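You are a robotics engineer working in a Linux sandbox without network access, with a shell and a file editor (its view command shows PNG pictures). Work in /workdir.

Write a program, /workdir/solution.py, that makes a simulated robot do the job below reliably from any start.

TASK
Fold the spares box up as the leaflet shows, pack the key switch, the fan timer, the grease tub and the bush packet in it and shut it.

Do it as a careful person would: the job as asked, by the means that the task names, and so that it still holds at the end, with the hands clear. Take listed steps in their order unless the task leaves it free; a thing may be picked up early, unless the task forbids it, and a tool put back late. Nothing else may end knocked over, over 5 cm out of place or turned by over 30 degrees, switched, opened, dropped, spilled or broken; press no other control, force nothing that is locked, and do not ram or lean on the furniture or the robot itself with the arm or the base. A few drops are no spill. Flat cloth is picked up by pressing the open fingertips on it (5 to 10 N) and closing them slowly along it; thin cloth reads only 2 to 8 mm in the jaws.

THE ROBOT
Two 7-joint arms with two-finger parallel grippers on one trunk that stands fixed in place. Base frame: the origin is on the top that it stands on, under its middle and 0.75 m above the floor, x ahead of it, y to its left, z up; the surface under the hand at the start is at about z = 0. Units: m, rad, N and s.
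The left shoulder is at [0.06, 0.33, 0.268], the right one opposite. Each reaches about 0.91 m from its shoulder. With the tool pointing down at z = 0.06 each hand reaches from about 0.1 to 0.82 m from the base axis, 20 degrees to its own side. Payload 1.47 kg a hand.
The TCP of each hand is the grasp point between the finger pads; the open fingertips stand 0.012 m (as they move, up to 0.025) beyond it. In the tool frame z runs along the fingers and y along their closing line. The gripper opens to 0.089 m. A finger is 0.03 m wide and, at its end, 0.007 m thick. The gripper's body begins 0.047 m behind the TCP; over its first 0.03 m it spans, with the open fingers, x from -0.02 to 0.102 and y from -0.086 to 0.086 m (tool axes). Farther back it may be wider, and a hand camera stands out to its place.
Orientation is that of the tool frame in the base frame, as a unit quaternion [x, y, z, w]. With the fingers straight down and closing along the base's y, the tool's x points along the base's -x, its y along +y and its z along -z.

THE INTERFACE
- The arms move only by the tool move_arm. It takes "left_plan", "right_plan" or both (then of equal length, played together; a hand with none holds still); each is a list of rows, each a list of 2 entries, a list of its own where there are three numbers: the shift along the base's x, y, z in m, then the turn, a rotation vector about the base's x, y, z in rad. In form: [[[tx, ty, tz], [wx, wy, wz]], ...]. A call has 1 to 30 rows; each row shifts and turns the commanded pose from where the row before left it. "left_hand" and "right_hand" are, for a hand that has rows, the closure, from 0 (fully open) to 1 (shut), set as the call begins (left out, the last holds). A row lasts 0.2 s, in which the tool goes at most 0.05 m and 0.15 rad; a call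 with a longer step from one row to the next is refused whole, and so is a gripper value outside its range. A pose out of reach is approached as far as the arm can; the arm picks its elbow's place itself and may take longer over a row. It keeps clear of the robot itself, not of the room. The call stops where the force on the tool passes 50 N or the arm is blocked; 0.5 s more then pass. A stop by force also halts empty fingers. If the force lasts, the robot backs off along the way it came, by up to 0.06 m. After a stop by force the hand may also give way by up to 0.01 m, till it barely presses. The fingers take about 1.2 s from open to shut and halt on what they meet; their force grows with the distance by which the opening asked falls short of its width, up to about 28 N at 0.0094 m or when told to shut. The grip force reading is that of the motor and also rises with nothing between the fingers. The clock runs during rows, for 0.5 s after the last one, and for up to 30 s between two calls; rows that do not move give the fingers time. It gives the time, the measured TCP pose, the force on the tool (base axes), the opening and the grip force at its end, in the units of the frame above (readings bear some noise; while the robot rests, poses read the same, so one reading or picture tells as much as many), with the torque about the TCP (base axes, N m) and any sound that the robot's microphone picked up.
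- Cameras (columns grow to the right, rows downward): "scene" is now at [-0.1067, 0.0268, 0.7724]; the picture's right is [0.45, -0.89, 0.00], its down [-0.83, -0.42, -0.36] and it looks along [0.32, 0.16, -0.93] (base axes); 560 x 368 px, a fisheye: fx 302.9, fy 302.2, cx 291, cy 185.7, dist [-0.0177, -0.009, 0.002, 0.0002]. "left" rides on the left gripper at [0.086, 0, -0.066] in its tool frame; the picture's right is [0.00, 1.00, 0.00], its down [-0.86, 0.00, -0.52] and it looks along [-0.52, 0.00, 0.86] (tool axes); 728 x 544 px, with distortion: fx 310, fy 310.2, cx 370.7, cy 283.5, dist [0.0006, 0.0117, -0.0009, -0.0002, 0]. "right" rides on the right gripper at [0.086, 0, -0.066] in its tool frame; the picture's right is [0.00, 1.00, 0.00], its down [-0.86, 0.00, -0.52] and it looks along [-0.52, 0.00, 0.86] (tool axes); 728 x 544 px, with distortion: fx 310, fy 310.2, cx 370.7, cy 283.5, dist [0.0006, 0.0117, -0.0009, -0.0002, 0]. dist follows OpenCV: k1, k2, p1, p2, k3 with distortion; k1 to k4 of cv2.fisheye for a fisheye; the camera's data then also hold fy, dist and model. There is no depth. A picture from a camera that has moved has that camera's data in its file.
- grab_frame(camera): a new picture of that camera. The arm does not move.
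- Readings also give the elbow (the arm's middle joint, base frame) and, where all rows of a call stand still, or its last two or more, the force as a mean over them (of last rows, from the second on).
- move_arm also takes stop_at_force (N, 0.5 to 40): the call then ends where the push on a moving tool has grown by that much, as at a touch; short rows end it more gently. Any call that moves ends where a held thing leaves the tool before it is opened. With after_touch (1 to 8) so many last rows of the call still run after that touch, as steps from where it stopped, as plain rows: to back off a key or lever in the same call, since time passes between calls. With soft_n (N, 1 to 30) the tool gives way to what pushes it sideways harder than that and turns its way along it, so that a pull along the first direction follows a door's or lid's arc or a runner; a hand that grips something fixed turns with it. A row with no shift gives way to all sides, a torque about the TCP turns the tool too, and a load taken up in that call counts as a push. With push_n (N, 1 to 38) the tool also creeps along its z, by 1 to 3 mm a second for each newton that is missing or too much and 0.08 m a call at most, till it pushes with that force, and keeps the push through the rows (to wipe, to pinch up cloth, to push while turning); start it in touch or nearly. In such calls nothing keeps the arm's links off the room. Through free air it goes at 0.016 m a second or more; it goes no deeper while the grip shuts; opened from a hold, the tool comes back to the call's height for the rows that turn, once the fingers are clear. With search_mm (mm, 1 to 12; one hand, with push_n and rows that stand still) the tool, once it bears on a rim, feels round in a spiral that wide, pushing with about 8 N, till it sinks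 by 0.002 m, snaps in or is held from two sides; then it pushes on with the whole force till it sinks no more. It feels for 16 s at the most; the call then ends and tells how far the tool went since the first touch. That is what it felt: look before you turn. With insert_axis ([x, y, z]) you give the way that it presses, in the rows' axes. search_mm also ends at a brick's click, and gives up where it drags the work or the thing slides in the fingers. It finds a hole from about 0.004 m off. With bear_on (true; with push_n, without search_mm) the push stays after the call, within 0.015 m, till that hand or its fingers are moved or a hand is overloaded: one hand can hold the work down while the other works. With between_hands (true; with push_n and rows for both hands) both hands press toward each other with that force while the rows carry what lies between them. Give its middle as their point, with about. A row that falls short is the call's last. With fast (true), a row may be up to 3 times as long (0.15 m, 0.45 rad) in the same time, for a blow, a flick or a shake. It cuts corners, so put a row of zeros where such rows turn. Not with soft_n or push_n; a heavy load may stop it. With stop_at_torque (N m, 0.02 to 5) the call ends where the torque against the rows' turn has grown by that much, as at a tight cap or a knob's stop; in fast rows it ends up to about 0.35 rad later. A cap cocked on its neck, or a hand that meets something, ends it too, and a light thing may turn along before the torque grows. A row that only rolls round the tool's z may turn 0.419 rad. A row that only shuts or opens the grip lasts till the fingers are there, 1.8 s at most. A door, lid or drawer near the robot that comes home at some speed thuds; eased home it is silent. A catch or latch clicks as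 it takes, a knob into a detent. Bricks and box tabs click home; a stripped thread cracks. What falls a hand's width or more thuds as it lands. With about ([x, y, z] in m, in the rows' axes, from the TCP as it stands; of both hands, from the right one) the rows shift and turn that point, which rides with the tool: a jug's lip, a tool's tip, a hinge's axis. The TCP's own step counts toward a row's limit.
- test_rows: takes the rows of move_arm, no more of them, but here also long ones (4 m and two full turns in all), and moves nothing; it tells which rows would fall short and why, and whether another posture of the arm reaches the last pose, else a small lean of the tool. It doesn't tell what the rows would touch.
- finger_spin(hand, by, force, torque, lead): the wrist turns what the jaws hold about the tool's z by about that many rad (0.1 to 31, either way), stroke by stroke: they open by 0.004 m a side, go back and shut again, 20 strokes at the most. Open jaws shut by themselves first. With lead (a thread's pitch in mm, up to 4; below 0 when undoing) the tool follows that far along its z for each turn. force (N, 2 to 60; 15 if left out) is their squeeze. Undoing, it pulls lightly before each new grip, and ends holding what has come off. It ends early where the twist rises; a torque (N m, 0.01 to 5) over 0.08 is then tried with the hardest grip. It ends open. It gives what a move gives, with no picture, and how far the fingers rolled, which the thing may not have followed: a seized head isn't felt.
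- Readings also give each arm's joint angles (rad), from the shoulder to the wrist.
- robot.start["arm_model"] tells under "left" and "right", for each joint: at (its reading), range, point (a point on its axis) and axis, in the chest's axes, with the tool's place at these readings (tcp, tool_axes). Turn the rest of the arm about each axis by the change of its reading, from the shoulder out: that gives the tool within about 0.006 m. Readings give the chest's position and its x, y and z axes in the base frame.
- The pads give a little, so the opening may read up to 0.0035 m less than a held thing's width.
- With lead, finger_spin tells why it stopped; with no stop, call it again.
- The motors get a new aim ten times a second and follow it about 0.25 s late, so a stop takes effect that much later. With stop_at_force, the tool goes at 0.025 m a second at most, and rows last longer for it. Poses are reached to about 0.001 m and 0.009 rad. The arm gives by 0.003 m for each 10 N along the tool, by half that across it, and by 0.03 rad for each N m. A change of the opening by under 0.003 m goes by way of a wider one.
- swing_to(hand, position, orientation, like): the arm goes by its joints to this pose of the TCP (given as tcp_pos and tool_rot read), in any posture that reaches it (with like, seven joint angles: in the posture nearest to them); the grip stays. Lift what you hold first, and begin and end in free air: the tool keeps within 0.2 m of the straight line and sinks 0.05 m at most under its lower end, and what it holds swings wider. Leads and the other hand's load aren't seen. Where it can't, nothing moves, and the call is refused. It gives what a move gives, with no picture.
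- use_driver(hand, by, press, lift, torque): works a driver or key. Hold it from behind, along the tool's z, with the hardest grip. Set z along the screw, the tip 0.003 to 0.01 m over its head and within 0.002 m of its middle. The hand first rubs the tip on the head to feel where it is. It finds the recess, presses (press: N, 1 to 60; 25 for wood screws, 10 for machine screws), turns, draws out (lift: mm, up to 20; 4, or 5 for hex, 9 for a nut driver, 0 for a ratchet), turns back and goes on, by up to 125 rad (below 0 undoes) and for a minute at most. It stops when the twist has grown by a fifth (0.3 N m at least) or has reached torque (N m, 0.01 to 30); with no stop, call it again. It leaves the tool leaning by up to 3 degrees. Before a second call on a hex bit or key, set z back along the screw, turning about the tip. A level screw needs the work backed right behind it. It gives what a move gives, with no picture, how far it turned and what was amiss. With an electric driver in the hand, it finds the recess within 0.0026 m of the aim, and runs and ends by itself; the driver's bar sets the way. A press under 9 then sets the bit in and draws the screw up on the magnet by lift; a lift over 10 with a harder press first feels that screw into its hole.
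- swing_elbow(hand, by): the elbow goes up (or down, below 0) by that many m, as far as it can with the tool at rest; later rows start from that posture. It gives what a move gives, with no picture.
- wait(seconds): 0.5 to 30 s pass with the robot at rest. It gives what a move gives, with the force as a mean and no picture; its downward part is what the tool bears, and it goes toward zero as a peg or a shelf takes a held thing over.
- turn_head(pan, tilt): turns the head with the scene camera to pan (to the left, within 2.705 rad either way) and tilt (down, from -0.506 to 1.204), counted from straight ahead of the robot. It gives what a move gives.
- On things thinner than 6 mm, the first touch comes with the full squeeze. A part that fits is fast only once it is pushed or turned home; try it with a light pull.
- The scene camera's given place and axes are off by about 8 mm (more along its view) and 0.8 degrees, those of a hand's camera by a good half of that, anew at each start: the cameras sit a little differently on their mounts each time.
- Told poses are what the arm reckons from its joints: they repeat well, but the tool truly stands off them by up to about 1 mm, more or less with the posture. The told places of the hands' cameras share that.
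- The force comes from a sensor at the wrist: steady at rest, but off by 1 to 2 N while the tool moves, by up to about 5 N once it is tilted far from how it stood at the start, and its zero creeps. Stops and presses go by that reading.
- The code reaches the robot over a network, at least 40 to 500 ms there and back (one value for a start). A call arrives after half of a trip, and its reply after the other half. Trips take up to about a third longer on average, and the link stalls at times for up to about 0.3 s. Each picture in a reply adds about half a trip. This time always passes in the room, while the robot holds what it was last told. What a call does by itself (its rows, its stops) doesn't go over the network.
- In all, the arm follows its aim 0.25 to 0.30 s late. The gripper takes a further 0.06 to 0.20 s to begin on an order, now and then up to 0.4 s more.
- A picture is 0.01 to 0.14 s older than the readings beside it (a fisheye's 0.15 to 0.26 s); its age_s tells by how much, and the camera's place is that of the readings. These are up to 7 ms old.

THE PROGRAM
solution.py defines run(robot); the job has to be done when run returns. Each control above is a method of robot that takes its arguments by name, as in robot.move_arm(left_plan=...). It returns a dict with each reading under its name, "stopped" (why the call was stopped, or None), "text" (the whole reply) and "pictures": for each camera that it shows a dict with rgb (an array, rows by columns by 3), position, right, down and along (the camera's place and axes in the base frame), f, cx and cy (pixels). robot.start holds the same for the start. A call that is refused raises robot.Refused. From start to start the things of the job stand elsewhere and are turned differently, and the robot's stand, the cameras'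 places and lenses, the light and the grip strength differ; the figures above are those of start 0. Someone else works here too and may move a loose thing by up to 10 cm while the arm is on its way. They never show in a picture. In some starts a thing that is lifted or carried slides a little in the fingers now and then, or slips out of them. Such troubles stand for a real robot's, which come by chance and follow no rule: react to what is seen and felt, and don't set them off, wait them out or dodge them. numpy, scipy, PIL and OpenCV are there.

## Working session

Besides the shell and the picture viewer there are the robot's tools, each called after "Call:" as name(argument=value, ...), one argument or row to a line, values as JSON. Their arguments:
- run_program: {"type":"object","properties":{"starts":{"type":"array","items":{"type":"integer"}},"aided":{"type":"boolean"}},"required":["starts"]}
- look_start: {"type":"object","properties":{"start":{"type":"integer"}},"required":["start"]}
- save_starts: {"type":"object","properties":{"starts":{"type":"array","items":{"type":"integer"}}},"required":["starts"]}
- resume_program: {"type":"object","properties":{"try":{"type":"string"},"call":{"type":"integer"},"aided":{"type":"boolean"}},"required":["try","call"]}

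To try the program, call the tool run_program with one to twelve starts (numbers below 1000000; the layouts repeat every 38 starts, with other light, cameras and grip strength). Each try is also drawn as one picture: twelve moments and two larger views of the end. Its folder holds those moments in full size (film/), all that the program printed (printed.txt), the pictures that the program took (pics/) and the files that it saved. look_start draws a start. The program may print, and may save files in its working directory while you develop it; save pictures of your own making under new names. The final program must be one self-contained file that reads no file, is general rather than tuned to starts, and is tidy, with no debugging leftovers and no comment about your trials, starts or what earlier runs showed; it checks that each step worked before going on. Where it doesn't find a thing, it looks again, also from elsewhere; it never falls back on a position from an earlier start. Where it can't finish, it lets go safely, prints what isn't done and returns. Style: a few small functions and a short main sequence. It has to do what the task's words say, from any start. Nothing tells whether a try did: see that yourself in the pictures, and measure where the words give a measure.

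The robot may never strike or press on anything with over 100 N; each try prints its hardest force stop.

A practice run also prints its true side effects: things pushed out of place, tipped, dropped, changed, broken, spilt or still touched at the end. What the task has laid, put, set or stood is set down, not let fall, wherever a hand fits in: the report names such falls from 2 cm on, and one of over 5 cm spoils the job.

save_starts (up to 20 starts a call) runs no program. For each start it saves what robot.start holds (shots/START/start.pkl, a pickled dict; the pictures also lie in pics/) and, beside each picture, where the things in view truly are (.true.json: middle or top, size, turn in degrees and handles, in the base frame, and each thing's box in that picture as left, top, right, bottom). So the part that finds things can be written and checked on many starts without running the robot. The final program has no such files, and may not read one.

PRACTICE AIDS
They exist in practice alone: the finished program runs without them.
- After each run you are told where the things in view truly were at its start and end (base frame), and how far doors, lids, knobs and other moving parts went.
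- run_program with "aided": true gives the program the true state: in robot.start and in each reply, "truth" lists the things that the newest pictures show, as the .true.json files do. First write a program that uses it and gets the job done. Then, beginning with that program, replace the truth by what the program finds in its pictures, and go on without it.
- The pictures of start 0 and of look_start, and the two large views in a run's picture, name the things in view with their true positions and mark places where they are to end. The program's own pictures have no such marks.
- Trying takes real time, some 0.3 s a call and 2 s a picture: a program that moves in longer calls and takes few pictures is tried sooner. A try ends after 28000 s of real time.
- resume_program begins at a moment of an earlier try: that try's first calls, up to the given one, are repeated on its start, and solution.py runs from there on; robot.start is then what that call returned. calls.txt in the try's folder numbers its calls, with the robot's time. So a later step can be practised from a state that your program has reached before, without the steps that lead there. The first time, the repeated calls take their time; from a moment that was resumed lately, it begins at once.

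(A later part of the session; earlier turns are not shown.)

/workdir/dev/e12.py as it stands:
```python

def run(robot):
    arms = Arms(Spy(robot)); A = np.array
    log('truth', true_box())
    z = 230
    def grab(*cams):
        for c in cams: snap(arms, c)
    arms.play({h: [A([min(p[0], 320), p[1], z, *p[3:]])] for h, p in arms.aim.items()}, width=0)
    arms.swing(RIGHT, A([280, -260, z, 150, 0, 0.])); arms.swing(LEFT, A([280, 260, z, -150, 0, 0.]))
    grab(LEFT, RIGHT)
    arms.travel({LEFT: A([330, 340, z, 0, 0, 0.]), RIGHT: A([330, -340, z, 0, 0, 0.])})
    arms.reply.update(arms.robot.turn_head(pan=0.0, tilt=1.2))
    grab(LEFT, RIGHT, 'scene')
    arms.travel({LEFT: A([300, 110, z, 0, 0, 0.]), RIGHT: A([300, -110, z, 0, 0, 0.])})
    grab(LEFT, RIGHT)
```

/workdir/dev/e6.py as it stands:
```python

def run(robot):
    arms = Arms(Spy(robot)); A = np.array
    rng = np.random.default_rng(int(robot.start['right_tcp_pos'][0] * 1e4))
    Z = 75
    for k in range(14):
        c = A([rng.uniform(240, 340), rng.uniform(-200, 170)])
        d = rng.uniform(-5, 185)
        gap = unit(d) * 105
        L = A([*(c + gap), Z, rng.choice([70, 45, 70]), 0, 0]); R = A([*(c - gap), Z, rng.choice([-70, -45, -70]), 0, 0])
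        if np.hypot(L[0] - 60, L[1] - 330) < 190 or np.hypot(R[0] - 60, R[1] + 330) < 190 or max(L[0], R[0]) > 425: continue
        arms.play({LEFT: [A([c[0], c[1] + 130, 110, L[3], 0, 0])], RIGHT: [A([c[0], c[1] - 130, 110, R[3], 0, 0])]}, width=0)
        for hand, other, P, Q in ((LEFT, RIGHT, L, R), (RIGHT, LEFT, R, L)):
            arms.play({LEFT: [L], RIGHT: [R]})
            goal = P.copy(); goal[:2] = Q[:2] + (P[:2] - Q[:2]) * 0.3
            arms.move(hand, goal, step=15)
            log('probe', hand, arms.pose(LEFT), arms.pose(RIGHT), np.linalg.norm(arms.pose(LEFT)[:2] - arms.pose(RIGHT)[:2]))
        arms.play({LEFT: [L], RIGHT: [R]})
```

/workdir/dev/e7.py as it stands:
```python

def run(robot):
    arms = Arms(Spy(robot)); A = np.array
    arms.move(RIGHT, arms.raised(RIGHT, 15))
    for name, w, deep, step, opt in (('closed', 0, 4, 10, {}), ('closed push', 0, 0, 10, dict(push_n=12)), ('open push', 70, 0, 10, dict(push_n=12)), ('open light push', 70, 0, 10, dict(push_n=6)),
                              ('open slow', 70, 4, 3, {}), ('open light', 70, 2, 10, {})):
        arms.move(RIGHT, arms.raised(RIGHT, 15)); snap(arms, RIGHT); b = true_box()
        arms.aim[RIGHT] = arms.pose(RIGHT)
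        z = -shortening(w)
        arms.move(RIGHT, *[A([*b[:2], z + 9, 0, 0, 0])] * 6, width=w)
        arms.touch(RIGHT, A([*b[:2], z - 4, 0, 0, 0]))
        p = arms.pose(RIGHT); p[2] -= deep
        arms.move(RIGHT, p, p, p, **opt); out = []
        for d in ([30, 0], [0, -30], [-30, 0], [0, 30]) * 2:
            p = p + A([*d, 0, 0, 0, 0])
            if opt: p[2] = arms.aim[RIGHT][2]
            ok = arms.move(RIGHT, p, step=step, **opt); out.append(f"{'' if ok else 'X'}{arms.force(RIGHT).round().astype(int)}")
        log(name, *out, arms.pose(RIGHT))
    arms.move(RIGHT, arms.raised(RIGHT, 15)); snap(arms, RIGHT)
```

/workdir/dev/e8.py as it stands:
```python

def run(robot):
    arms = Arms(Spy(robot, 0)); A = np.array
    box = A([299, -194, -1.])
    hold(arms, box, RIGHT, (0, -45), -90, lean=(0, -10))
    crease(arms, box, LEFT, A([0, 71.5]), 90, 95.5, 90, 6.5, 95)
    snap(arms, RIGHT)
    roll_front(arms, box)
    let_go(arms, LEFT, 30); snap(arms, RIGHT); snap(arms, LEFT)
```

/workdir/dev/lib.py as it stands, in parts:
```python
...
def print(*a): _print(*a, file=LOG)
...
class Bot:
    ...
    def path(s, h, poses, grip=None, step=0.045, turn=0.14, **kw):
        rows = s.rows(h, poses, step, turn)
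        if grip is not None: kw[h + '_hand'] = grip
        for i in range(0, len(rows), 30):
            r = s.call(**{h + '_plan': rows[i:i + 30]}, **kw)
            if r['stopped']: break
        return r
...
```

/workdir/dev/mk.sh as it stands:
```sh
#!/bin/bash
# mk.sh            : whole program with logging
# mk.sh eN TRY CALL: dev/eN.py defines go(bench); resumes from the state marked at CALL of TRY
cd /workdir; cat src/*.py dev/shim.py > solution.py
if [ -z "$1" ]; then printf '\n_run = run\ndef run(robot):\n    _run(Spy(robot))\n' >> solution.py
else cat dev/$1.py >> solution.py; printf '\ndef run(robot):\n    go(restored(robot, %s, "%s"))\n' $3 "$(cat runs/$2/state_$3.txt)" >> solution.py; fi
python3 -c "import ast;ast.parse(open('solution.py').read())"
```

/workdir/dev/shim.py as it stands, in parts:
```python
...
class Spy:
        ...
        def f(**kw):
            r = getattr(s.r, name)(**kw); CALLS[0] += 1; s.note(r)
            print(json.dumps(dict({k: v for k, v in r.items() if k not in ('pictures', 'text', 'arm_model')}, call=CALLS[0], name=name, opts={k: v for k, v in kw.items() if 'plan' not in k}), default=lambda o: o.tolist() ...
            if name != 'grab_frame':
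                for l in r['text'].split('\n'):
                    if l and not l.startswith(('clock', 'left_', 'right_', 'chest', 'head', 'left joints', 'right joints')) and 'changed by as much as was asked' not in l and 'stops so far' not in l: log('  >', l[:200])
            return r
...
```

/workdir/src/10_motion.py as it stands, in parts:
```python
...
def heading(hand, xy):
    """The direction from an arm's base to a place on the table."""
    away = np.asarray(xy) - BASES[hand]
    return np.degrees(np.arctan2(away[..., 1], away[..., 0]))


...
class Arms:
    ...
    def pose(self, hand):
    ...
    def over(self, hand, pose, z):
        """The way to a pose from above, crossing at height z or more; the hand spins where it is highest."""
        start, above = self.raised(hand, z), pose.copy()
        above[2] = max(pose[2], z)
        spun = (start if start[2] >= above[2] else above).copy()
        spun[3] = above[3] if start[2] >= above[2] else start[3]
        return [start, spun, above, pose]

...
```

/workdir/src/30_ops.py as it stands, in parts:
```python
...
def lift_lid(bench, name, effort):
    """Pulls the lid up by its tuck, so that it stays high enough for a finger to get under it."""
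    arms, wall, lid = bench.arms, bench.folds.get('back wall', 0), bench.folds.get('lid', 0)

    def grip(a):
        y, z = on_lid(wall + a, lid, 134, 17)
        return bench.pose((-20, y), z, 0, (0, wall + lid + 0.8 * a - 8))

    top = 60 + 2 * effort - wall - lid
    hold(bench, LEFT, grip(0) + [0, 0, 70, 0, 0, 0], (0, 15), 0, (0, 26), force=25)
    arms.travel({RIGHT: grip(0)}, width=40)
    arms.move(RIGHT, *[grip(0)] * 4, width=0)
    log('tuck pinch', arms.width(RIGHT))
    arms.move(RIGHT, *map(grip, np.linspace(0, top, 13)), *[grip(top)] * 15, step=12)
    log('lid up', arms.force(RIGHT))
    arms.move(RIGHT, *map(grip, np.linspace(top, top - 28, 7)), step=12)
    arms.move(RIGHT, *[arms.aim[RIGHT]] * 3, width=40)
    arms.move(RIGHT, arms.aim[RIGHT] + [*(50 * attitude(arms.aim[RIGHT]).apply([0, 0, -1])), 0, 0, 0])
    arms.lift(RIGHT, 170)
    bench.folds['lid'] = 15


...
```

```bash
cd /workdir; python3 - <<'EOF'
p='src/10_motion.py'; s=open(p).read()
s=s.replace('''        spun[3] = above[3] if start[2] >= above[2] else start[3]
''','''        bearing = heading(hand, spun[:2])
        spun[3] = np.clip(above[3] if start[2] >= above[2] else start[3], bearing - 165, bearing + 165)
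''')
open(p,'w').write(s)
p='src/30_ops.py'; s=open(p).read()
s=s.replace("bench.pose((-20, y), z, 0, (0, wall + lid + 0.8 * a - 8))","bench.pose((-35, y), z, 0, (0, wall + lid + 0.75 * a - 8))")
s=s.replace("(0, 15), 0, (0, 26), force=25)","(25, 15), 0, (4, 26), force=25)")
open(p,'w').write(s)
EOF
bash dev/mk.sh; python3 dev/dry.py 1 16 22 31 2>&1 | cut -c1-220
```

```text
layout 1
   back wall {'arms': -8} [377. 221.  34.] [315.  63. 185.] ['lift_lid:755']
   back wall {'arms': -8} [377. 221.  34.] [315. -13. 134.] ['lift_lid:757']
   calls 263 clock 512 [(305, 180, 0), (350, 195, 0)]
layout 16
   calls 270 clock 522 [(305, -160, 0), (305, -50, 0), (350, -35, 0)]
layout 22
   far wing {'arms': 14} [ 348. -200.   39.] [ 239. -242.   34.] ['fold_wing:725', 'crease:629']
   calls 270 clock 522 [(260, -150, 0), (305, -25, -10), (325, -15, 0)]
layout 31
   back wall {'arms': 14} [377. 106.  34.] [315. -52. 185.] ['lift_lid:755']
   back wall {'arms': 14} [377. 106.  34.] [ 315. -128.  134.] ['lift_lid:757']
   calls 270 clock 522 [(305, -45, 0), (305, 65, 0), (350, 80, 0)]
```

Call:
run_program(
  starts=[2,1,22],
  aided=true,
)

```text
start 2: the program ran to its end; ended at 349 s after 202 calls; force stops 0; side effects: spares tray was pushed out of place; picture: runs/038_start2/film.png
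truly, at the start (base frame, m): spares box middle [0.274, -0.196, 0.002], turned 178.0 degrees; key switch middle [0.286, 0.229, 0.022], turned -137.0 degrees; spares box inside top [0.274, -0.197, 0.003], turned 178.0 degrees; fan timer middle [0.358, 0.173, 0.024], turned -137.0 degrees; grease tub middle [0.291, 0.105, 0.022], turned -137.0 degrees; bush packet middle [0.218, 0.159, 0.019], turned -47.0 degrees; spares tray middle [0.294, 0.168, 0.007], turned -137.0 degrees; fan vane middle [0.442, -0.05, 0.655], turned 0.0 degrees; spares box inner wall middle [0.28, -0.05, 0.002], turned to 0.0 degrees (shut 90.0, open 0.0); spares box wall top middle [0.279, -0.075, 0.002], turned to -0.0 degrees (shut 90.0, open 0.0); fan vane middle [0.442, -0.12, 0.655], turned 0.0 degrees; spares box front wall middle [0.278, -0.101, 0.002], turned to -0.0 degrees (shut 90.0, open 0.0); fan vane middle [0.442, 0.02, 0.655], turned 0.0 degrees; spares box left front ear middle [0.387, -0.104, 0.002], turned to -0.0 degrees (shut 90.0, open 0.0); rim cap middle [0.442, 0.09, 0.645], turned -90.0 degrees; fan vane middle [0.442, -0.19, 0.655], turned 0.0 degrees
truly, at the end (base frame, m): spares box middle [0.381, -0.056, 0.002], turned -173.0 degrees; key switch middle [0.28, 0.3, 0.022], turned -123.0 degrees; spares box inside top [0.382, -0.057, 0.003], turned -173.0 degrees; fan timer middle [0.364, 0.263, 0.024], turned -124.0 degrees; grease tub middle [0.316, 0.181, 0.022], turned -124.0 degrees; bush packet middle [0.232, 0.216, 0.019], turned -32.0 degrees; spares box right side middle [0.295, -0.067, 0.025], turned to 87.5 degrees (shut 90.0, open 0.0); spares box lid middle [0.405, -0.237, 0.002], turned to 1.0 degrees (shut 90.0, open 0.0); spares box right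 front ear middle [0.272, 0.026, 0.023], turned to -22.1 degrees (shut 90.0, open 0.0); spares box right back ear middle [0.312, -0.158, 0.025], turned to 11.7 degrees (shut 90.0, open 0.0); spares box left side middle [0.469, -0.044, 0.025], turned to 85.0 degrees (shut 90.0, open 0.0); spares box right lid wing middle [0.307, -0.253, 0.002], turned to 0.4 degrees (shut 90.0, open 0.0); spares box lid flap middle [0.416, -0.321, 0.002], turned to 0.1 degrees (shut 90.0, open 0.0); spares box front wall middle [0.369, 0.038, 0.002], turned to 0.5 degrees (shut 90.0, open 0.0); spares box back wall middle [0.394, -0.149, 0.002], turned to -1.3 degrees (shut 90.0, open 0.0); spares box left front ear middle [0.463, 0.052, 0.023], turned to -12.7 degrees (shut 90.0, open 0.0)
truly, parts that move: spares box inner wall turns from 90 (shut) to 0 (open) degrees: 0 at the start, 0 to 0 on the way, -0 at the end; spares box wall top turns from 90 (shut) to 0 (open) degrees: -0 at the start, -0 to 0.2 on the way, 0.1 at the end; spares box front wall turns from 90 (shut) to 0 (open) degrees: -0 at the start, -0 to 2.7 on the way, 0.5 at the end; spares box left front ear turns from 90 (shut) to 0 (open) degrees: -0 at the start, -31.9 to -0 on the way, -12.7 at the end; spares box right front ear turns from 90 (shut) to 0 (open) degrees: -0 at the start, -48.4 to 0.1 on the way, -22.1 at the end; spares box left side turns from 90 (shut) to 0 (open) degrees: 0 at the start, 0 to 147.8 on the way, 85 at the end; spares box right side turns from 90 (shut) to 0 (open) degrees: 0 at the start, 0 to 151.8 on the way, 87.5 at the end; spares box back wall turns from 90 (shut) to 0 (open) degrees: -0 at the start, -10.4 to 0.2 on the way, -1.3 at the end
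Not done: the near back ear could not be folded

start 1: the program ran to its end; ended at 775 s after 382 calls; force stops 1, the hardest at 50 N; side effects: none; picture: runs/038_start1/film.png
truly, at the start (base frame, m): spares box middle [0.203, 0.147, 0.002], turned 160.0 degrees; key switch middle [0.154, 0.594, 0.022], turned -81.0 degrees; spares box inside top [0.203, 0.145, 0.003], turned 160.0 degrees; fan timer middle [0.241, 0.622, 0.024], turned -81.0 degrees; grease tub middle [0.26, 0.529, 0.022], turned -81.0 degrees; bush packet middle [0.173, 0.499, 0.019], turned 9.0 degrees; spares tray middle [0.209, 0.567, 0.007], turned -81.0 degrees; spares box left side middle [0.306, 0.11, 0.002], turned to 0.0 degrees (shut 90.0, open 0.0); rim cap middle [0.442, 0.07, 0.645], turned -90.0 degrees; spares box left back ear middle [0.275, 0.022, 0.002], turned to 0.0 degrees (shut 90.0, open 0.0); rim cap middle [0.442, 0.025, 0.645], turned -90.0 degrees; rim cap middle [0.442, -0.02, 0.645], turned -90.0 degrees; spares box left front ear middle [0.339, 0.201, 0.002], turned to -0.0 degrees (shut 90.0, open 0.0); box leaflet middle [0.58, 0.241, 0.133], turned -90.0 degrees; fan vane middle [0.442, 0.14, 0.655], turned 0.0 degrees; spinner nut middle [0.522, 0.125, 0.649], turned -90.0 degrees
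truly, at the end (base frame, m): spares box middle [0.344, 0.238, 0.002], turned 179.0 degrees; spares box inside top [0.344, 0.237, 0.003], turned 179.0 degrees; fan timer middle [0.241, 0.622, 0.024], turned -81.0 degrees; grease tub middle [0.26, 0.529, 0.022], turned -81.0 degrees; bush packet middle [0.173, 0.499, 0.019], turned 9.0 degrees; spares box right front ear middle [0.281, 0.315, 0.029], turned to 73.5 degrees (shut 90.0, open 0.0); spares box left front ear middle [0.407, 0.309, 0.028], turned to 82.5 degrees (shut 90.0, open 0.0); spares box right back ear middle [0.264, 0.149, 0.026], turned to 29.2 degrees (shut 90.0, open 0.0); spares box left side middle [0.434, 0.237, 0.024], turned to 81.5 degrees (shut 90.0, open 0.0); spares box left back ear middle [0.408, 0.165, 0.027], turned to 79.8 degrees (shut 90.0, open 0.0); spares box right side middle [0.253, 0.239, 0.024], turned to 77.7 degrees (shut 90.0, open 0.0); spares box lid middle [0.342, 0.055, 0.002], turned to -0.0 degrees (shut 90.0, open 0.0); spares box front wall middle [0.345, 0.332, 0.002], turned to 0.0 degrees (shut 90.0, open 0.0); spares box back wall middle [0.343, 0.144, 0.002], turned to 0.0 degrees (shut 90.0, open 0.0); spares box wall top middle [0.346, 0.358, 0.002], turned to -0.0 degrees (shut 90.0, open 0.0); spares box inner wall middle [0.346, 0.384, 0.002], turned to 0.0 degrees (shut 90.0, open 0.0)
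truly, parts that move: spares box left side turns from 90 (shut) to 0 (open) degrees: 0 at the start, 0 to 150.6 on the way, 81.5 at the end; spares box left back ear turns from 90 (shut) to 0 (open) degrees: 0 at the start, -43 to 142.2 on the way, 79.8 at the end; spares box left front ear turns from 90 (shut) to 0 (open) degrees: -0 at the start, -43 to 146.7 on the way, 82.5 at the end; spares box back wall turns from 90 (shut) to 0 (open) degrees: -0 at the start, -2.5 to 1.2 on the way, 0 at the end; spares box left lid wing turns from 90 (shut) to 0 (open) degrees: 0 at the start, 0 to 0.3 on the way, 0.3 at the end; spares box front wall turns from 90 (shut) to 0 (open) degrees: -0 at the start, -0.1 to 1.3 on the way, 0 at the end; spares box lid turns from 90 (shut) to 0 (open) degrees: 0 at the start, -0.2 to 1.9 on the way, -0 at the end; spares box wall top turns from 90 (shut) to 0 (open) degrees: -0 at the start, -0 to 1.2 on the way, -0 at the end
Not done: the front wall could not be folded

start 22: the program ran to its end; ended at 293 s after 198 calls; force stops 0; side effects: none; picture: runs/038_start22/film.png
truly, at the start (base frame, m): spares box middle [0.228, -0.14, 0.002], turned 114.0 degrees; key switch middle [0.256, 0.132, 0.022], turned 94.0 degrees; spares box inside top [0.227, -0.14, 0.003], turned 114.0 degrees; fan timer middle [0.168, 0.111, 0.024], turned 94.0 degrees; grease tub middle [0.156, 0.206, 0.022], turned 94.0 degrees; bush packet middle [0.245, 0.229, 0.019], turned -176.0 degrees; box leaflet middle [0.54, -0.076, 0.133], turned -88.0 degrees; spares box inner wall middle [0.361, -0.08, 0.002], turned to 0.0 degrees (shut 90.0, open 0.0); spares box wall top middle [0.338, -0.09, 0.002], turned to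 -0.0 degrees (shut 90.0, open 0.0); spares box left front ear middle [0.361, -0.199, 0.002], turned to -0.0 degrees (shut 90.0, open 0.0); spares box front wall middle [0.314, -0.101, 0.002], turned to -0.0 degrees (shut 90.0, open 0.0); fan head tray middle [0.51, -0.07, 0.645], turned -90.0 degrees; spares box right front ear middle [0.271, 0.0, 0.002], turned to -0.0 degrees (shut 90.0, open 0.0); spares tray middle [0.204, 0.164, 0.007], turned 94.0 degrees; spares box left side middle [0.273, -0.239, 0.002], turned to 0.0 degrees (shut 90.0, open 0.0); fan vane middle [0.392, -0.07, 0.655], turned 0.0 degrees
truly, at the end (base frame, m): spares box middle [0.228, -0.14, 0.002], turned 114.0 degrees; key switch middle [0.256, 0.132, 0.022], turned 94.0 degrees; spares box inside top [0.227, -0.14, 0.003], turned 114.0 degrees; fan timer middle [0.168, 0.111, 0.024], turned 94.0 degrees; grease tub middle [0.156, 0.206, 0.022], turned 94.0 degrees; bush packet middle [0.245, 0.229, 0.019], turned -176.0 degrees; spares box front wall middle [0.314, -0.101, 0.002], turned to -0.0 degrees (shut 90.0, open 0.0); spares box wall top middle [0.338, -0.09, 0.002], turned to -0.0 degrees (shut 90.0, open 0.0); spares box inner wall middle [0.361, -0.08, 0.002], turned to 0.0 degrees (shut 90.0, open 0.0); spares tray middle [0.204, 0.164, 0.007], turned 94.0 degrees; spares box left front ear middle [0.361, -0.199, 0.002], turned to -0.0 degrees (shut 90.0, open 0.0); spares box left side middle [0.273, -0.239, 0.002], turned to 0.0 degrees (shut 90.0, open 0.0); spares box right front ear middle [0.271, 0.0, 0.002], turned to -0.0 degrees (shut 90.0, open 0.0); spares box right side middle [0.183, -0.04, 0.002], turned to 0.0 degrees (shut 90.0, open 0.0); box leaflet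 middle [0.54, -0.076, 0.133], turned -88.0 degrees; spares box back wall middle [0.142, -0.178, 0.002], turned to -0.0 degrees (shut 90.0, open 0.0)
truly, parts that move: spares box inner wall turns from 90 (shut) to 0 (open) degrees: 0 at the start, 0 to 0 on the way, 0 at the end; spares box wall top turns from 90 (shut) to 0 (open) degrees: -0 at the start, -0 to -0 on the way, -0 at the end; spares box left front ear turns from 90 (shut) to 0 (open) degrees: -0 at the start, -0 to -0 on the way, -0 at the end; spares box front wall turns from 90 (shut) to 0 (open) degrees: -0 at the start, -0 to -0 on the way, -0 at the end; spares box right front ear turns from 90 (shut) to 0 (open) degrees: -0 at the start, -0 to -0 on the way, -0 at the end; spares box left side turns from 90 (shut) to 0 (open) degrees: 0 at the start, 0 to 0 on the way, 0 at the end; spares box right side turns from 90 (shut) to 0 (open) degrees: 0 at the start, 0 to 0 on the way, 0 at the end; spares box back wall turns from 90 (shut) to 0 (open) degrees: -0 at the start, -0 to -0 on the way, -0 at the end
Not done: the blank could not be slid to a free place
```

```bash
cd /workdir; cut -c1-200 runs/038_start2/log.txt
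```

```text
[19] survey [ 272. -200.   -3.] [ 274. -196.   -2.]
[19] slide [ 305. -165.    0.] right (0, 0) 120 49 40.0
[24]   fit q=43 [ 270.1 -196.3   -3.2] err [-3.9 -0.3 -1.2]
[24]   fit q=64 [ 271.2 -203.2   -3.4] err [-2.8 -7.2 -1.4]
[30] press -8.4 [-0.2 -2.3  7.6]
[32] slid [-1.8 -2.4  7.4]
[33]   > stopped in row 3 (right hand): the held thing left the tool; the commanded pose is now the measured one
[35]   fit q=50 [ 295.1 -172.6   -3.2] err [-0.9 -1.6 -0.2]
[35]   fit q=38 [ 291.4 -172.1   -3.5] err [-4.6 -1.1 -0.5]
[52] survey [ 296. -176.   -3.] [ 296. -171.   -3.]
[52] slide [ 305. -165.    0.] right (0, -95) 90 49 36.2
[57]   fit q=49 [ 293.  -175.9   -3.1] err [-3.  -4.9 -0.1]
[57]   fit q=46 [ 292.6 -175.9   -3.2] err [-3.4 -4.9 -0.2]
[75] survey [ 296. -176.   -3.] [ 296. -171.   -3.]
[75] slide [ 305. -165.    0.] right (0, -95) 90 49 40.0
[80]   fit q=50 [ 293.1 -175.9   -3.1] err [-2.9 -4.9 -0.1]
[80]   fit q=56 [ 292.5 -175.9   -3. ] err [-3.5 -4.9  0. ]
[86] press -8.2 [ 0.  -1.2  5.8]
[88] slid [-2.5 -1.4  7.9]
[89]   > stopped in row 3 (right hand): the held thing left the tool; the commanded pose is now the measured one
[91]   fit q=57 [ 304.4 -167.5   -2.2] err [-3.6 -5.5 -0.2]
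[104] calibrate right [-2.5  1.6 -3.7 -1.2 -1.1 -0.3] [ 307.9 -163.3   -2. ] [ 308. -162.   -2.] 91.4
[116] calibrate left [-8.4  3.4 -2.5 -4.1 -2.4  0. ] [ 305.9 -164.3   -2. ] [ 308. -162.   -2.] 91.2
[120]   fit q=90 [ 306.4 -164.1   -1.9] err [-1.6 -2.1  0.1]
[120] == far side t=189
[123] bear [-5.4  0.2 13.7] [ 260.7 -206.8    3.2  -46.7    0.2   -0.1]
[124] bear [-1.  -4.4 20.3] [ 260.8 -206.8    3.1  -46.5   -0.3   -0. ]
[125] bear [-4.3 -3.1 27. ] [ 260.8 -206.7    3.   -46.5   -0.2   -0.2]
[126] bear [-3.3 -4.2 34.3] [ 260.8 -206.7    2.9  -46.6   -0.5   -0.4]
[130] edge 0.8 1.7 [ 4.7 -0.7  1. ] 8.1 [0. 0.]
[131] lifted [6.8 1.7 3.4]
[136] held 149.4 168.7 [ 2.2  3.8 15. ]
[141] scan ['far side'] 639 [339 336 339 341 347 349 349 355 367 510 637 627 398]
[141]   fit q=87 [ 305.6 -163.6   -1.1] err [-1.4 -1.6 -0.1] FS=86/85 FFE=-12/-13 FBE=-14/-13
[141] == near side t=229
[144] bear [-1.5  5.2 12.7] [ 341.1 -114.7    5.    69.    14.7    2.8]
[145] bear [-0.5  4.2 18.9] [ 341.1 -114.8    4.9   68.9   14.4    3. ]
[146] bear [-1.3  6.5 29.3] [ 341.2 -114.8    4.8   69.    14.1    3. ]
[147] bear [-1.3  4.3 34.3] [ 341.2 -114.8    4.7   68.9   13.9    3.4]
[151] edge 0.8 -1.1 [-13.1   1.3   9.2] 3.0 [0. 0.]
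[152] lifted [-13.2  -7.2  13.2]
[157] held 152.2 152.8 [-2.1 -3.4  6.4]
[162] scan ['near side'] 610 [360 356 358 356 355 351 353 362 393 462 625 592 487]
[162]   fit q=76 [ 304.6 -163.1   -0.2] err [-0.4 -1.1 -0.2] FS=86/85 NS=85/87 FFE=-12/-13 NFE=-19/-22 FBE=-14/-13 NBE=-18/-22
[162] == near back ear t=270
[165] bear [-0.7  1.7  3.4] [ 329.2 -121.     4.2   -0.6   -0.1   16. ]
[166] bear [-1.3  3.9  9.1] [ 329.7 -121.4    3.6   -0.6   -0.3   16.1]
[167] bear [-2.7  5.9 16.2] [ 330.1 -121.8    3.5   -0.6   -0.4   16.3]
[168] bear [-1.9  3.7 17.9] [ 330.  -121.9    3.4   -0.6   -0.5   16.6]
[169] ear [-11.  -20.8  10.4] [11.8 -0.6]
[175] scan ['near back ear'] -342 [-329 -328 -333 -339 -339 -342 -339 -339 -339 -342 -342 -342 -342]
[175]   fit q=83 [ 336.3 -137.     5.9] err [-0.7 -2.  -0.1] FS=85/85 NS=86/87 FFE=-12/-13 NFE=-18/-22 FBE=-12 NBE=6/3
[175] == near back ear t=296
[178] bear [-0.2  1.6  2.6] [356.9 -92.1   4.2   5.6  -1.8  16.3]
[179] bear [-1.6  3.9  9.3] [357.6 -93.1   3.6   5.6  -1.9  16.4]
[180] bear [-3.1  5.2 14.5] [357.8 -93.5   3.4   5.4  -1.9  16.6]
[181] bear [-1.9  5.6 18.8] [357.8 -93.5   3.2   5.6  -2.2  16.8]
[183] ear [ -7.  -17.7   5.5] [ 2.8 -5. ]
[189] scan ['near back ear'] -303 [-282 -293 -292 -288 -292 -289 -289 -289 -290 -300 -303 -303 -302]
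[189]   fit q=32 [ 359.6 -111.9    6.9] err [ -0.4 -14.9  -0.1] FS=84/85 NS=91/88 FFE=-9/-13 NFE=-13/-22 FBE=-9 NBE=1/10
[189] scan ['near back ear'] 501 [502 514 520 508 506 504 502 501 507 504 501 505 505]
[189]   fit q=68 [359.1 -98.4   7.1] err [-0.9 -1.4  0.1] FS=85/85 NS=86/88 FFE=-12/-13 NFE=-20/-22 FBE=-13 NBE=16/10
[189] == near back ear t=323
[192] bear [-1.5  1.9  4.1] [378.8 -53.2   4.    7.2  -1.9  16.1]
[193] bear [-2.1  4.  10.1] [379.2 -53.6   3.5   7.1  -2.2  16.2]
[194] bear [-2.3  4.3 14.8] [379.  -53.5   3.4   7.1  -2.3  16.4]
[195] bear [-3.6  4.1 18.4] [379.  -53.5   3.2   7.   -2.3  16.6]
[197] ear [ -7.  -18.3   6.5] [ 0. -6.]
[202] scan ['near back ear'] -441 [-436 -432 -436 -443 -441 -441 -440 -438 -436 -443 -441 -442 -442]
[202]   fit q=41 [381.9 -69.    7.2] err [  0.9 -13.    0.2] FS=85/85 NS=87/88 FFE=-10/-13 NFE=-12/-22 FBE=-10 NBE=82/12
[202] scan ['near back ear'] 489 [479 495 501 495 488 491 489 486 487 491 489 489 489]
[202]   fit q=73 [381.1 -57.6   7.3] err [ 0.1 -1.6  0.3] FS=85/85 NS=86/88 FFE=-12/-13 NFE=-19/-22 FBE=-12 NBE=17/12
[202] NOT DONE the near back ear could not be folded
```

```bash
cd /workdir; grep -v '\] bear' runs/038_start1/log.txt | cut -c1-200
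```

```text
[18] survey [204. 144. -18.] [203. 147. -20.]
[18] slide [295. 175.   0.] right (0, -95) 90 49 9.5
[22]   fit q=53 [202.7 149.2 -19.5] err [-0.3  2.2  0.5]
[22]   fit q=53 [202.7 149.2 -19.5] err [-0.3  2.2  0.5]
[41] survey [204. 144. -18.] [203. 147. -20.]
[41] slide [295. 175.   0.] right (0, -95) 90 49 9.5
[45]   fit q=53 [202.8 149.3 -19.5] err [-0.2  2.3  0.5]
[45]   fit q=53 [202.8 149.4 -19.5] err [-0.2  2.4  0.5]
[63] survey [204. 144. -18.] [203. 147. -20.]
[63] slide [295. 175.   0.] right (0, -95) 90 49 9.5
[67]   fit q=57 [203.  149.5 -19.5] err [-0.   2.5  0.5]
[73] press -8.3 [-0.6 -0.9  6.6]
[76] slid [-2.   1.5  7.1]
[77]   > stopped in row 3 (right hand): the held thing left the tool; the commanded pose is now the measured one
[79]   fit q=8 [319.6 162.9  -6.6] err [59.6 -5.1  3.4]
[79]   fit q=60 [259.8 171.4  -9.8] err [-0.2  3.4  0.2]
[79] slide [295. 175.   0.] right (0, -95) 150 49 9.5
[82]   fit q=58 [257.9 171.1  -9.6] err [-2.1  3.1  0.4]
[88] press -9.1 [-0.8 -0.2  5.5]
[90] slid [-3.3  1.1  7. ]
[91]   > stopped in row 3 (right hand): the held thing left the tool; the commanded pose is now the measured one
[93]   fit q=62 [290.  170.1  -4.5] err [-3.   3.1  0.5]
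[93] slide [295. 175.   0.] right (0, -95) 150 49 5.9
[96]   fit q=59 [289.9 170.   -4.6] err [-3.1  3.   0.4]
[102] press -8.8 [ 0.2 -0.2  6. ]
[104] slid [-3.2 -0.7  7. ]
[105]   > stopped in row 3 (right hand): the held thing left the tool; the commanded pose is now the measured one
[107]   fit q=61 [297.  172.3  -2.7] err [-3.   3.3  0.3]
[118] calibrate right [-0.4 -3.6  4.8 -0.4  1.   0.7] [300.4 166.5  -3.2] [300. 169.  -3.] 92.0
[131] calibrate left [ 3.6 -1.7 -0.3 -3.2 -1.4 -1.5] [300.5 166.3  -3.2] [300. 169.  -3.] 89.8
[131] slide [295. 175.   0.] right (0, -95) 150 49 5.0
[135]   fit q=91 [300.5 166.5  -3.3] err [ 0.5 -2.5 -0.3]
[141] press -8.7 [-1.3  0.1  6.4]
[143] slid [-0.7 -2.9  7. ]
[144]   > stopped in row 3 (right hand): the held thing left the tool; the commanded pose is now the measured one
[146]   fit q=93 [300.8 171.4  -2.4] err [ 0.8 -2.6 -0.4]
[151]   fit q=93 [300.5 171.4  -2.4] err [ 0.5 -2.6 -0.4]
[151] == far side t=300
[161] edge 0.5 0.3 [6.2 1.8 1. ] 6.2 [0. 0.]
[162] lifted [ 7.3 -2.   3.9]
[167] held 150.1 167.0 [ 2.3 -3.4 13.1]
[172] scan ['far side'] 661 [364 361 358 359 358 356 377 391 401 490 658 648 453]
[172]   fit q=94 [299.  171.2  -3.2] err [ 0.  -1.8 -0.2] FS=86/87 FFE=-20/-20 FBE=-21/-20
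[172] == near side t=345
[182] edge 0.5 -0.0 [-11.6   0.5  10.9] 3.3 [0. 0.]
[183] lifted [-9.2  4.   7.8]
[188] held 152.0 153.3 [-2.6  1.2  5.8]
[194] scan ['near side'] 674 [381 381 379 379 373 376 389 401 404 448 644 670 506]
[194]   fit q=93 [297.8 169.8  -3.8] err [ 0.8 -2.2  0.2] FS=86/87 NS=87/88 FFE=-20/-20 NFE=-21/-21 FBE=-20/-20 NBE=-21/-21
[194] == near back ear t=392
[201] ear [ -7.7 -10.6   2.4] [ 0. -6.]
[206] scan ['near back ear'] -274 [-261 -269 -271 -262 -263 -266 -265 -265 -265 -273 -274 -274 -276]
[206]   fit q=20 [323.9 165.5  -3.9] err [ -8.1 -40.5  -5.9] FS=82/87 NS=94/88 FFE=2/-20 NFE=-14/-21 FBE=-10 NBE=1/8
[206] scan ['near back ear'] 550 [563 556 551 552 554 552 552 551 549 545 546 551 550]
[206]   fit q=90 [332.  203.5   1.9] err [-0.  -2.5 -0.1] FS=86/87 NS=88/88 FFE=-20/-20 NFE=-20/-21 FBE=-20 NBE=1/8
[206] == near back ear t=418
[214] ear [-0.5 -1.1 -0.1] [ 0. -6.]
[219] scan ['near back ear'] -270 [-262 -268 -261 -259 -258 -258 -258 -257 -257 -264 -270 -270 -270]
[219]   fit q=52 [355.8 233.3   2.1] err [  0.8 -12.7   0.1] FS=86/87 NS=88/88 FFE=-14/-20 NFE=-15/-21 FBE=-7 NBE=57/30
[219] scan ['near back ear'] 502 [480 487 502 494 500 497 497 497 498 503 502 503 503]
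[219]   fit q=86 [355.3 243.3   2.2] err [ 0.3 -2.7  0.2] FS=85/87 NS=88/88 FFE=-20/-20 NFE=-20/-21 FBE=-21 NBE=82/30
[219] == far back ear t=450
[226] ear [ 4.9 -4.2  6.8] [ 0. -6.]
[227]   > stopped in row 3 (left hand): the force on the tool passed its limit at 50 N (the readings are from after the stop); the commanded pose is now the measured one
[231] scan ['far back ear'] 558 [586 567 556 561 561 564 565 560 558 558 558 558 560]
[231]   fit q=86 [327.6 245.2  -2.3] err [ 0.6 -1.8 -0.3] FS=86/88 NS=87/88 FFE=-20/-20 NFE=-20/-21 FBE=3/-11 NBE=82
[231] == far back ear t=478
[238] ear [-0.3 -0.5  0.2] [ 0. -6.]
[243] scan ['far back ear'] 644 [583 594 610 622 631 638 642 642 641 641 644 644 645]
[243]   fit q=88 [327.2 246.2  -1.9] err [ 0.2 -1.8  0.1] FS=80/81 NS=87/88 FFE=-20/-20 NFE=-20/-21 FBE=83/80 NBE=82/29
[243] == far front ear t=503
[250] ear [-0.6  0.1  0.1] [0. 6.]
[255] scan ['far front ear'] 643 [554 565 593 611 618 628 631 633 640 643 643 643 643]
[255]   fit q=87 [324.7 245.8  -1.2] err [ 0.7 -2.2 -0.2] FS=81/82 NS=88/87 FFE=82/83 NFE=-20/-21 FBE=83/80 NBE=82/29
[255] == near front ear t=529
[262] ear [0.4 2.6 0. ] [9.  6.5]
[268] scan ['near front ear'] 604 [519 542 559 576 581 592 599 605 606 603 604 604 602]
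[268]   fit q=87 [342.4 221.7  -0.7] err [ 0.4 -2.3  0.3] FS=81 NS=77/78 FFE=83/83 NFE=82/74 FBE=84/80 NBE=82/29
[268] == front wall t=556
[278] edge 3.4 -2.1 [-0.1  2.1  4.2] 11.0 [0. 0.]
[279] lifted [-0.1 -0.1  0. ]
[281] rolled [-0.2  0.  -0.1]
[282] topped [-0.4 -0.2  0.1] 41.8
[284] jaws 36 49 [ 0.2 -0.3 -0.2]
[285] jaws 36 49 [ 0.1 -0.1 -0.1]
[286] jaws 35 49 [ 0.  -0.1  0.2]
[287] jaws 35 41 [-0.1  0.2  0.4]
[288] jaws 38 32 [-0.1  0.1 -0.2]
[289] jaws 43 24 [ 0.  -0.2  0. ]
[290] jaws 48 18 [-0.1  0.   0.1]
[292] pinch 0 0.0 [ 0.  -0.8  0. ]
[293] pinch 0 0.0 [-0.1 -0.4 -0.1]
[294] pinch 0 0.0 [-0.1 -0.5  0. ]
[295] pinch 5 4.0 [-0.2 -0.6  0. ]
[296] pinch 8.5 8.0 [-0.3 -0.5  0.1]
[297] pinch 12 12.0 [-0.3 -0.5  0.3]
[298] pinch 36 36.0 [-0.4 -0.4  0.2]
[302] seated [-0.3  0.2 -0.1] 25.7
[306] scan ['front wall'] 450 [459 478 466 478 444 419 414 406 368 402 409 442 458]
[306]   fit q=72 [343.1 226.7  -0.5] err [-0.9 -2.3  0.5] FS=79/82 NS=79/78 FFE=90/83 NFE=90/74 FBE=84/80 NBE=82/29 FW=7/0 WT=90/-0 IW=90
[306] == front wall t=629
[316] edge 3.7 -1.3 [-0.3  1.7  4. ] 11.0 [0. 0.]
[317] lifted [-0.3  0.  -0.2]
[319] rolled [-0.4 -0.1  0.3]
[320] topped [ 0.1 -0.2  0. ] 41.6
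[322] jaws 36 49 [-0.2 -0.4  0.1]
[323] jaws 36 49 [ 0.3 -0.1  0. ]
[324] jaws 35 49 [-0.2 -0.3  0.2]
[325] jaws 35 41 [0.  0.  0.1]
[326] jaws 38 32 [-0.5 -0.4  0.1]
[327] jaws 43 24 [-0.2  0.2  0.1]
[328] jaws 48 18 [-0.3  0.1  0.1]
[330] pinch 0 0.0 [ 0.  -0.3  0.2]
[331] pinch 0 0.0 [ 0.  -0.4  0.2]
[332] pinch 0 0.0 [ 0.1 -0.3  0.2]
[333] pinch 5 4.0 [ 0.  -0.4 -0.1]
[334] pinch 8.5 8.0 [-0.2 -0.5 -0.3]
[335] pinch 12 12.0 [-0.3 -0.5 -0.3]
[336] pinch 36 36.0 [-0.2 -0.5 -0.5]
[340] seated [-0.3 -0.7  0.1] 25.3
[344] scan ['front wall'] 445 [453 470 481 479 449 419 416 419 390 413 404 438 452]
[344]   fit q=71 [343.4 231.1  -0.5] err [-0.6 -1.9  0.5] FS=79/82 NS=79/78 FFE=90/83 NFE=90/74 FBE=84/80 NBE=82/29 FW=14/0 WT=90/-0 IW=90
[344] == front wall t=702
[354] edge 3.6 -0.4 [0.4 1.8 4.1] 11.0 [0. 0.]
[355] lifted [-0.1 -0.2  0. ]
[357] rolled [ 0.1  0.2 -0.1]
[358] topped [ 0.1 -0.1  0.2] 42.2
[360] jaws 36 49 [-0.2 -0.4 -0.1]
[361] jaws 36 49 [ 0.  -0.6  0.1]
[362] jaws 35 49 [ 0.  -0.1 -0.1]
[363] jaws 35 41 [-0.1  0.2  0.1]
[364] jaws 38 32 [ 0.4 -0.2  0.1]
[365] jaws 43 24 [-0.4 -0.3  0.2]
[366] jaws 48 18 [-0.4 -0.1  0.1]
[368] pinch 0 0.0 [ 0.  -0.1  0.1]
[369] pinch 0 0.0 [-0.2  0.   0.2]
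[370] pinch 0 0.0 [-0.1 -0.1  0.3]
[371] pinch 5 4.0 [ 0.  -0.3  0.1]
[372] pinch 8.5 8.0 [-0.2 -0.3  0.1]
[373] pinch 12 12.0 [-0.3 -0.5  0.2]
[374] pinch 36 36.0 [-0.1 -0.2  0.1]
[378] seated [ 0.1 -0.4  0. ] 25.2
[382] scan ['front wall'] 439 [435 484 493 484 454 425 417 423 397 413 399 441 450]
[382]   fit q=71 [343.6 235.7  -0.6] err [-0.4 -2.3  0.4] FS=79/82 NS=79/78 FFE=90/82 NFE=90/74 FBE=84/80 NBE=82/29 FW=14/0 WT=90/-0 IW=90
[382] NOT DONE the front wall could not be folded
```

```bash
cd /workdir; grep -v '\] bear' runs/038_start22/log.txt | cut -c1-200
```

```text
[19] survey [ 228. -140.  -66.] [ 228. -140.  -66.]
[19] slide [ 265. -120.    0.] right (0, 0) 120 49 25.9
[23]   fit q=42 [ 213.7 -141.6  -67.4] err [-14.3  -1.6  -1.4]
[23]   fit q=42 [ 213.6 -141.5  -67.4] err [-14.4  -1.5  -1.4]
[42] survey [ 228. -140.  -66.] [ 228. -140.  -66.]
[42] slide [ 265. -120.    0.] right (0, 0) 120 49 25.9
[46]   fit q=41 [ 213.4 -142.   -67.5] err [-14.6  -2.   -1.5]
[46]   fit q=41 [ 213.2 -141.9  -67.5] err [-14.8  -1.9  -1.5]
[64] survey [ 228. -140.  -66.] [ 228. -140.  -66.]
[64] slide [ 265. -120.    0.] right (0, 0) 120 49 25.9
[68]   fit q=42 [ 213.7 -141.6  -67.4] err [-14.3  -1.6  -1.4]
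[68]   fit q=43 [ 213.6 -141.5  -67.4] err [-14.4  -1.5  -1.4]
[86] survey [ 228. -140.  -66.] [ 228. -140.  -66.]
[86] slide [ 265. -120.    0.] right (0, 0) 120 49 27.4
[90]   fit q=41 [ 213.4 -141.6  -67.4] err [-14.6  -1.6  -1.4]
[90]   fit q=43 [ 213.3 -141.4  -67.4] err [-14.7  -1.4  -1.4]
[109] survey [ 228. -140.  -66.] [ 228. -140.  -66.]
[109] slide [ 265. -120.    0.] right (0, 0) 120 49 24.2
[113]   fit q=42 [ 213.3 -141.5  -67.5] err [-14.7  -1.5  -1.5]
[113]   fit q=42 [ 213.2 -141.5  -67.5] err [-14.8  -1.5  -1.5]
[131] survey [ 224. -140.  -66.] [ 228. -140.  -66.]
[131] slide [ 265. -120.    0.] right (0, 0) 120 49 27.4
[135]   fit q=42 [ 213.6 -141.7  -67.5] err [-14.4  -1.7  -1.5]
[135]   fit q=42 [ 213.5 -141.6  -67.5] err [-14.5  -1.6  -1.5]
[154] survey [ 228. -140.  -66.] [ 228. -140.  -66.]
[154] slide [ 265. -120.    0.] right (0, 0) 120 49 25.9
[158]   fit q=42 [ 213.6 -141.2  -67.4] err [-14.4  -1.2  -1.4]
[158]   fit q=43 [ 213.5 -141.1  -67.4] err [-14.5  -1.1  -1.4]
[176] survey [ 228. -140.  -66.] [ 228. -140.  -66.]
[176] slide [ 265. -120.    0.] right (0, 0) 120 49 24.2
[180]   fit q=41 [ 213.3 -141.8  -67.5] err [-14.7  -1.8  -1.5]
[180]   fit q=41 [ 213.2 -141.8  -67.5] err [-14.8  -1.8  -1.5]
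[198] survey [ 228. -140.  -66.] [ 228. -140.  -66.]
[198] NOT DONE the blank could not be slid to a free place
```

```bash
cd /workdir; grep -n -A26 'def fold_ear\|def ear' dev/e7.py dev/e6.py dev/e8.py dev/e5.py 2>/dev/null | head -80; grep -n -A8 'def pinch' dev/*.py | head -30; ls runs/038_start1/pics | head -70 | tr '\n' ' '; grep '\] bear' runs/038_start1/log.txt | tail -4; cat dev/cam.py
```

```text
000_left.json 000_left.png 000_right.json 000_right.png 000_scene.json 000_scene.png 007_left.json 007_left.png 008_right.json 008_right.png 013_left.json 013_left.png 014_right.json 014_right.png 015_scene.json 015_scene.png 021_left.json 021_left.png 022_right.json 022_right.png 027_right.json 027_right.png 034_left.json 034_left.png 035_right.json 035_right.png 041_left.json 041_left.png 042_right.json 042_right.png 044_scene.json 044_scene.png 050_left.json 050_left.png 051_right.json 051_right.png 056_right.json 056_right.png 063_left.json 063_left.png 064_right.json 064_right.png 069_left.json 069_left.png 070_right.json 070_right.png 071_scene.json 071_scene.png 077_left.json 077_left.png 078_right.json 078_right.png 083_right.json 083_right.png 098_right.json 098_right.png 102_right.json 102_right.png 115_right.json 115_right.png 119_right.json 119_right.png 132_right.json 132_right.png 138_right.json 138_right.png 141_right.json 141_right.png 144_right.json 144_right.png [347] bear [-0.2 -2.5  5.2] [343.5 179.2   4.4  -0.4  -0.1 -22. ]
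[348] bear [-2.  -5.2 13.3] [344.  181.4   3.6  -0.4  -0.1 -22.3]
[349] bear [-2.4 -6.9 20.4] [344.6 182.2   3.5  -0.2  -0.4 -22.6]
[350] bear [-2.8 -8.2 26.4] [344.7 182.7   3.4  -0.2  -0.5 -23. ]
import json, numpy as np, cv2
from PIL import Image
def load(png):
    c=json.load(open(png[:-4]+'.json'))
    for k in ('position','right','down','along','dist'): c[k]=np.array(c[k],float)
    c['rgb']=np.array(Image.open(png).convert('RGB'))
    return c
def project(c,P):
    d=np.asarray(P,float)-c['position']
    x,y,z=d@c['right'],d@c['down'],d@c['along']
    k=c['dist']
    if c['model']=='fisheye':
        r=np.hypot(x,y)+1e-12; t=np.arctan2(r,z); t2=t*t
        s=t*(1+t2*(k[0]+t2*(k[1]+t2*(k[2]+t2*k[3]))))/r
        a,b=x*s,y*s
    else:
        z=np.maximum(z,1e-4)
        x,y=x/z,y/z; r2=x*x+y*y; s=1+r2*(k[0]+r2*(k[1]+r2*k[4]))
        a=x*s+2*k[2]*x*y+k[3]*(r2+2*x*x); b=y*s+k[2]*(r2+2*y*y)+2*k[3]*x*y
    return np.stack([c['f']*a+c['cx'],c['fy']*b+c['cy']],-1)
```

```bash
cd /workdir; grep -l -i 'ear' dev/e*.py dev/lib.py; grep -n 'def ' dev/e[5-9].py dev/e10.py dev/e12.py | cut -c1-120; ls runs/019_start2 runs/024_start2 runs/031_start2 | tr '\n' ' '
```

```text
dev/e11.py
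dev/e2.py
dev/e4.py
dev/e5.py
dev/e5.py:2:def run(robot):
dev/e6.py:2:def run(robot):
dev/e7.py:2:def run(robot):
dev/e8.py:2:def run(robot):
dev/e9.py:2:def carry(arms, box, goal, hand=LEFT):
dev/e9.py:8:def run(robot):
dev/e10.py:2:def run(robot):
dev/e10.py:5:    def tell(*a): log(*a, arms.force(RIGHT), arms.pose(RIGHT)[:3], arms.force(LEFT)); snap(arms, RIGHT)
dev/e10.py:6:    def on_tuck(b, slack=0):
dev/e10.py:17:    def chain(b, l, r, lean): return place(box, (-20, -71.5 - 45.5 * unit(b)[0] - r * unit(b + l)[0] - 4),
dev/e12.py:2:def run(robot):
dev/e12.py:6:    def grab(*cams):
runs/019_start2: calls.txt film film.png log.txt pics printed.txt raw.txt solution.py  runs/024_start2: calls.txt film film.png log.txt pics printed.txt raw.txt solution.py  runs/031_start2: calls.txt film film.png log.txt pics printed.txt raw.txt solution.py 
```

```bash
cd /workdir; cat > /tmp/t1.py <<'EOF'
import sys; sys.path.insert(0,'/workdir/dev')
from vt import *
import json
for run,files,box in (('038_start1',None,None),('038_start2',None,None)):
    fs=sorted(glob.glob(f'runs/{run}/pics/*.png'))
    print([f.split('/')[-1][:-4] for f in fs])
EOF
python3 /tmp/t1.py; head -c 600 runs/038_start1/pics/138_right.json; grep -c . runs/038_start1/raw.txt; python3 - <<'EOF'
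import json
for l in open('/workdir/runs/038_start2/raw.txt'):
    r=json.loads(l)
    if r['call']==120:
        for t in r['truth']:
            if 'spares box' in t['name']: print({k:t[k] for k in t if k in('name','centre','size','yaw')})
EOF
```

```text
['000_left', '000_right', '000_scene', '007_left', '008_right', '013_left', '014_right', '015_scene', '021_left', '022_right', '027_right', '034_left', '035_right', '041_left', '042_right', '044_scene', '050_left', '051_right', '056_right', '063_left', '064_right', '069_left', '070_right', '071_scene', '077_left', '078_right', '083_right', '098_right', '102_right', '115_right', '119_right', '132_right', '138_right', '141_right', '144_right', '150_left', '154_left', '159_left', '163_right', '176_right', '181_left', '182_right', '204_left', '205_right', '229_left', '230_right', '242_left', '243_right', '256_left', '257_right', '269_left', '270_right', '282_left', '283_right', '295_left', '296_right', '309_left', '310_right', '349_left', '350_right', '389_left', '390_right', '429_left', '430_right']
['000_left', '000_right', '000_scene', '006_left', '007_right', '013_left', '014_right', '015_scene', '021_left', '022_right', '028_right', '043_right', '049_left', '050_right', '054_left', '055_right', '056_scene', '062_left', '063_right', '069_right', '076_left', '077_right', '082_left', '083_right', '084_scene', '090_left', '091_right', '097_right', '110_right', '117_right', '121_right', '126_right', '131_left', '135_left', '140_left', '143_left', '144_right', '167_left', '168_right', '192_left', '193_right', '206_left', '207_right', '222_left', '223_right', '236_left', '237_right']
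{"position": [0.2995, 0.0054, 0.2799], "right": [-0.9989, 0.0485, 0.001], "down": [0.0421, 0.8563, 0.5146], "along": [0.0241, 0.5141, -0.8574], "f": 310.0, "cx": 370.7, "cy": 283.5, "fy": 310.2, "dist": [0.0006, 0.0117, -0.0009, -0.0002, 0], "model": "radial", "age_s": 0.032}382
{'name': 'spares box', 'centre': [0.308, -0.162, 0.002], 'size': [0.173, 0.143, 0.003], 'yaw': 178.0}
{'name': 'spares box inside', 'size': [0.146, 0.106], 'yaw': 178.0}
{'name': 'spares box lid', 'centre': [0.302, -0.346, 0.002]}
{'name': 'spares box front wall', 'centre': [0.31, -0.068, 0.002]}
{'name': 'spares box back wall', 'centre': [0.305, -0.257, 0.002]}
{'name': 'spares box wall top', 'centre': [0.311, -0.042, 0.002]}
{'name': 'spares box inner wall', 'centre': [0.312, -0.017, 0.002]}
{'name': 'spares box right lid wing', 'centre': [0.203, -0.345, 0.002]}
{'name': 'spares box left lid wing', 'centre': [0.401, -0.351, 0.002]}
{'name': 'spares box lid flap', 'centre': [0.3, -0.43, 0.002]}
{'name': 'spares box right front ear', 'centre': [0.202, -0.062, 0.002]}
{'name': 'spares box left front ear', 'centre': [0.419, -0.069, 0.002]}
```

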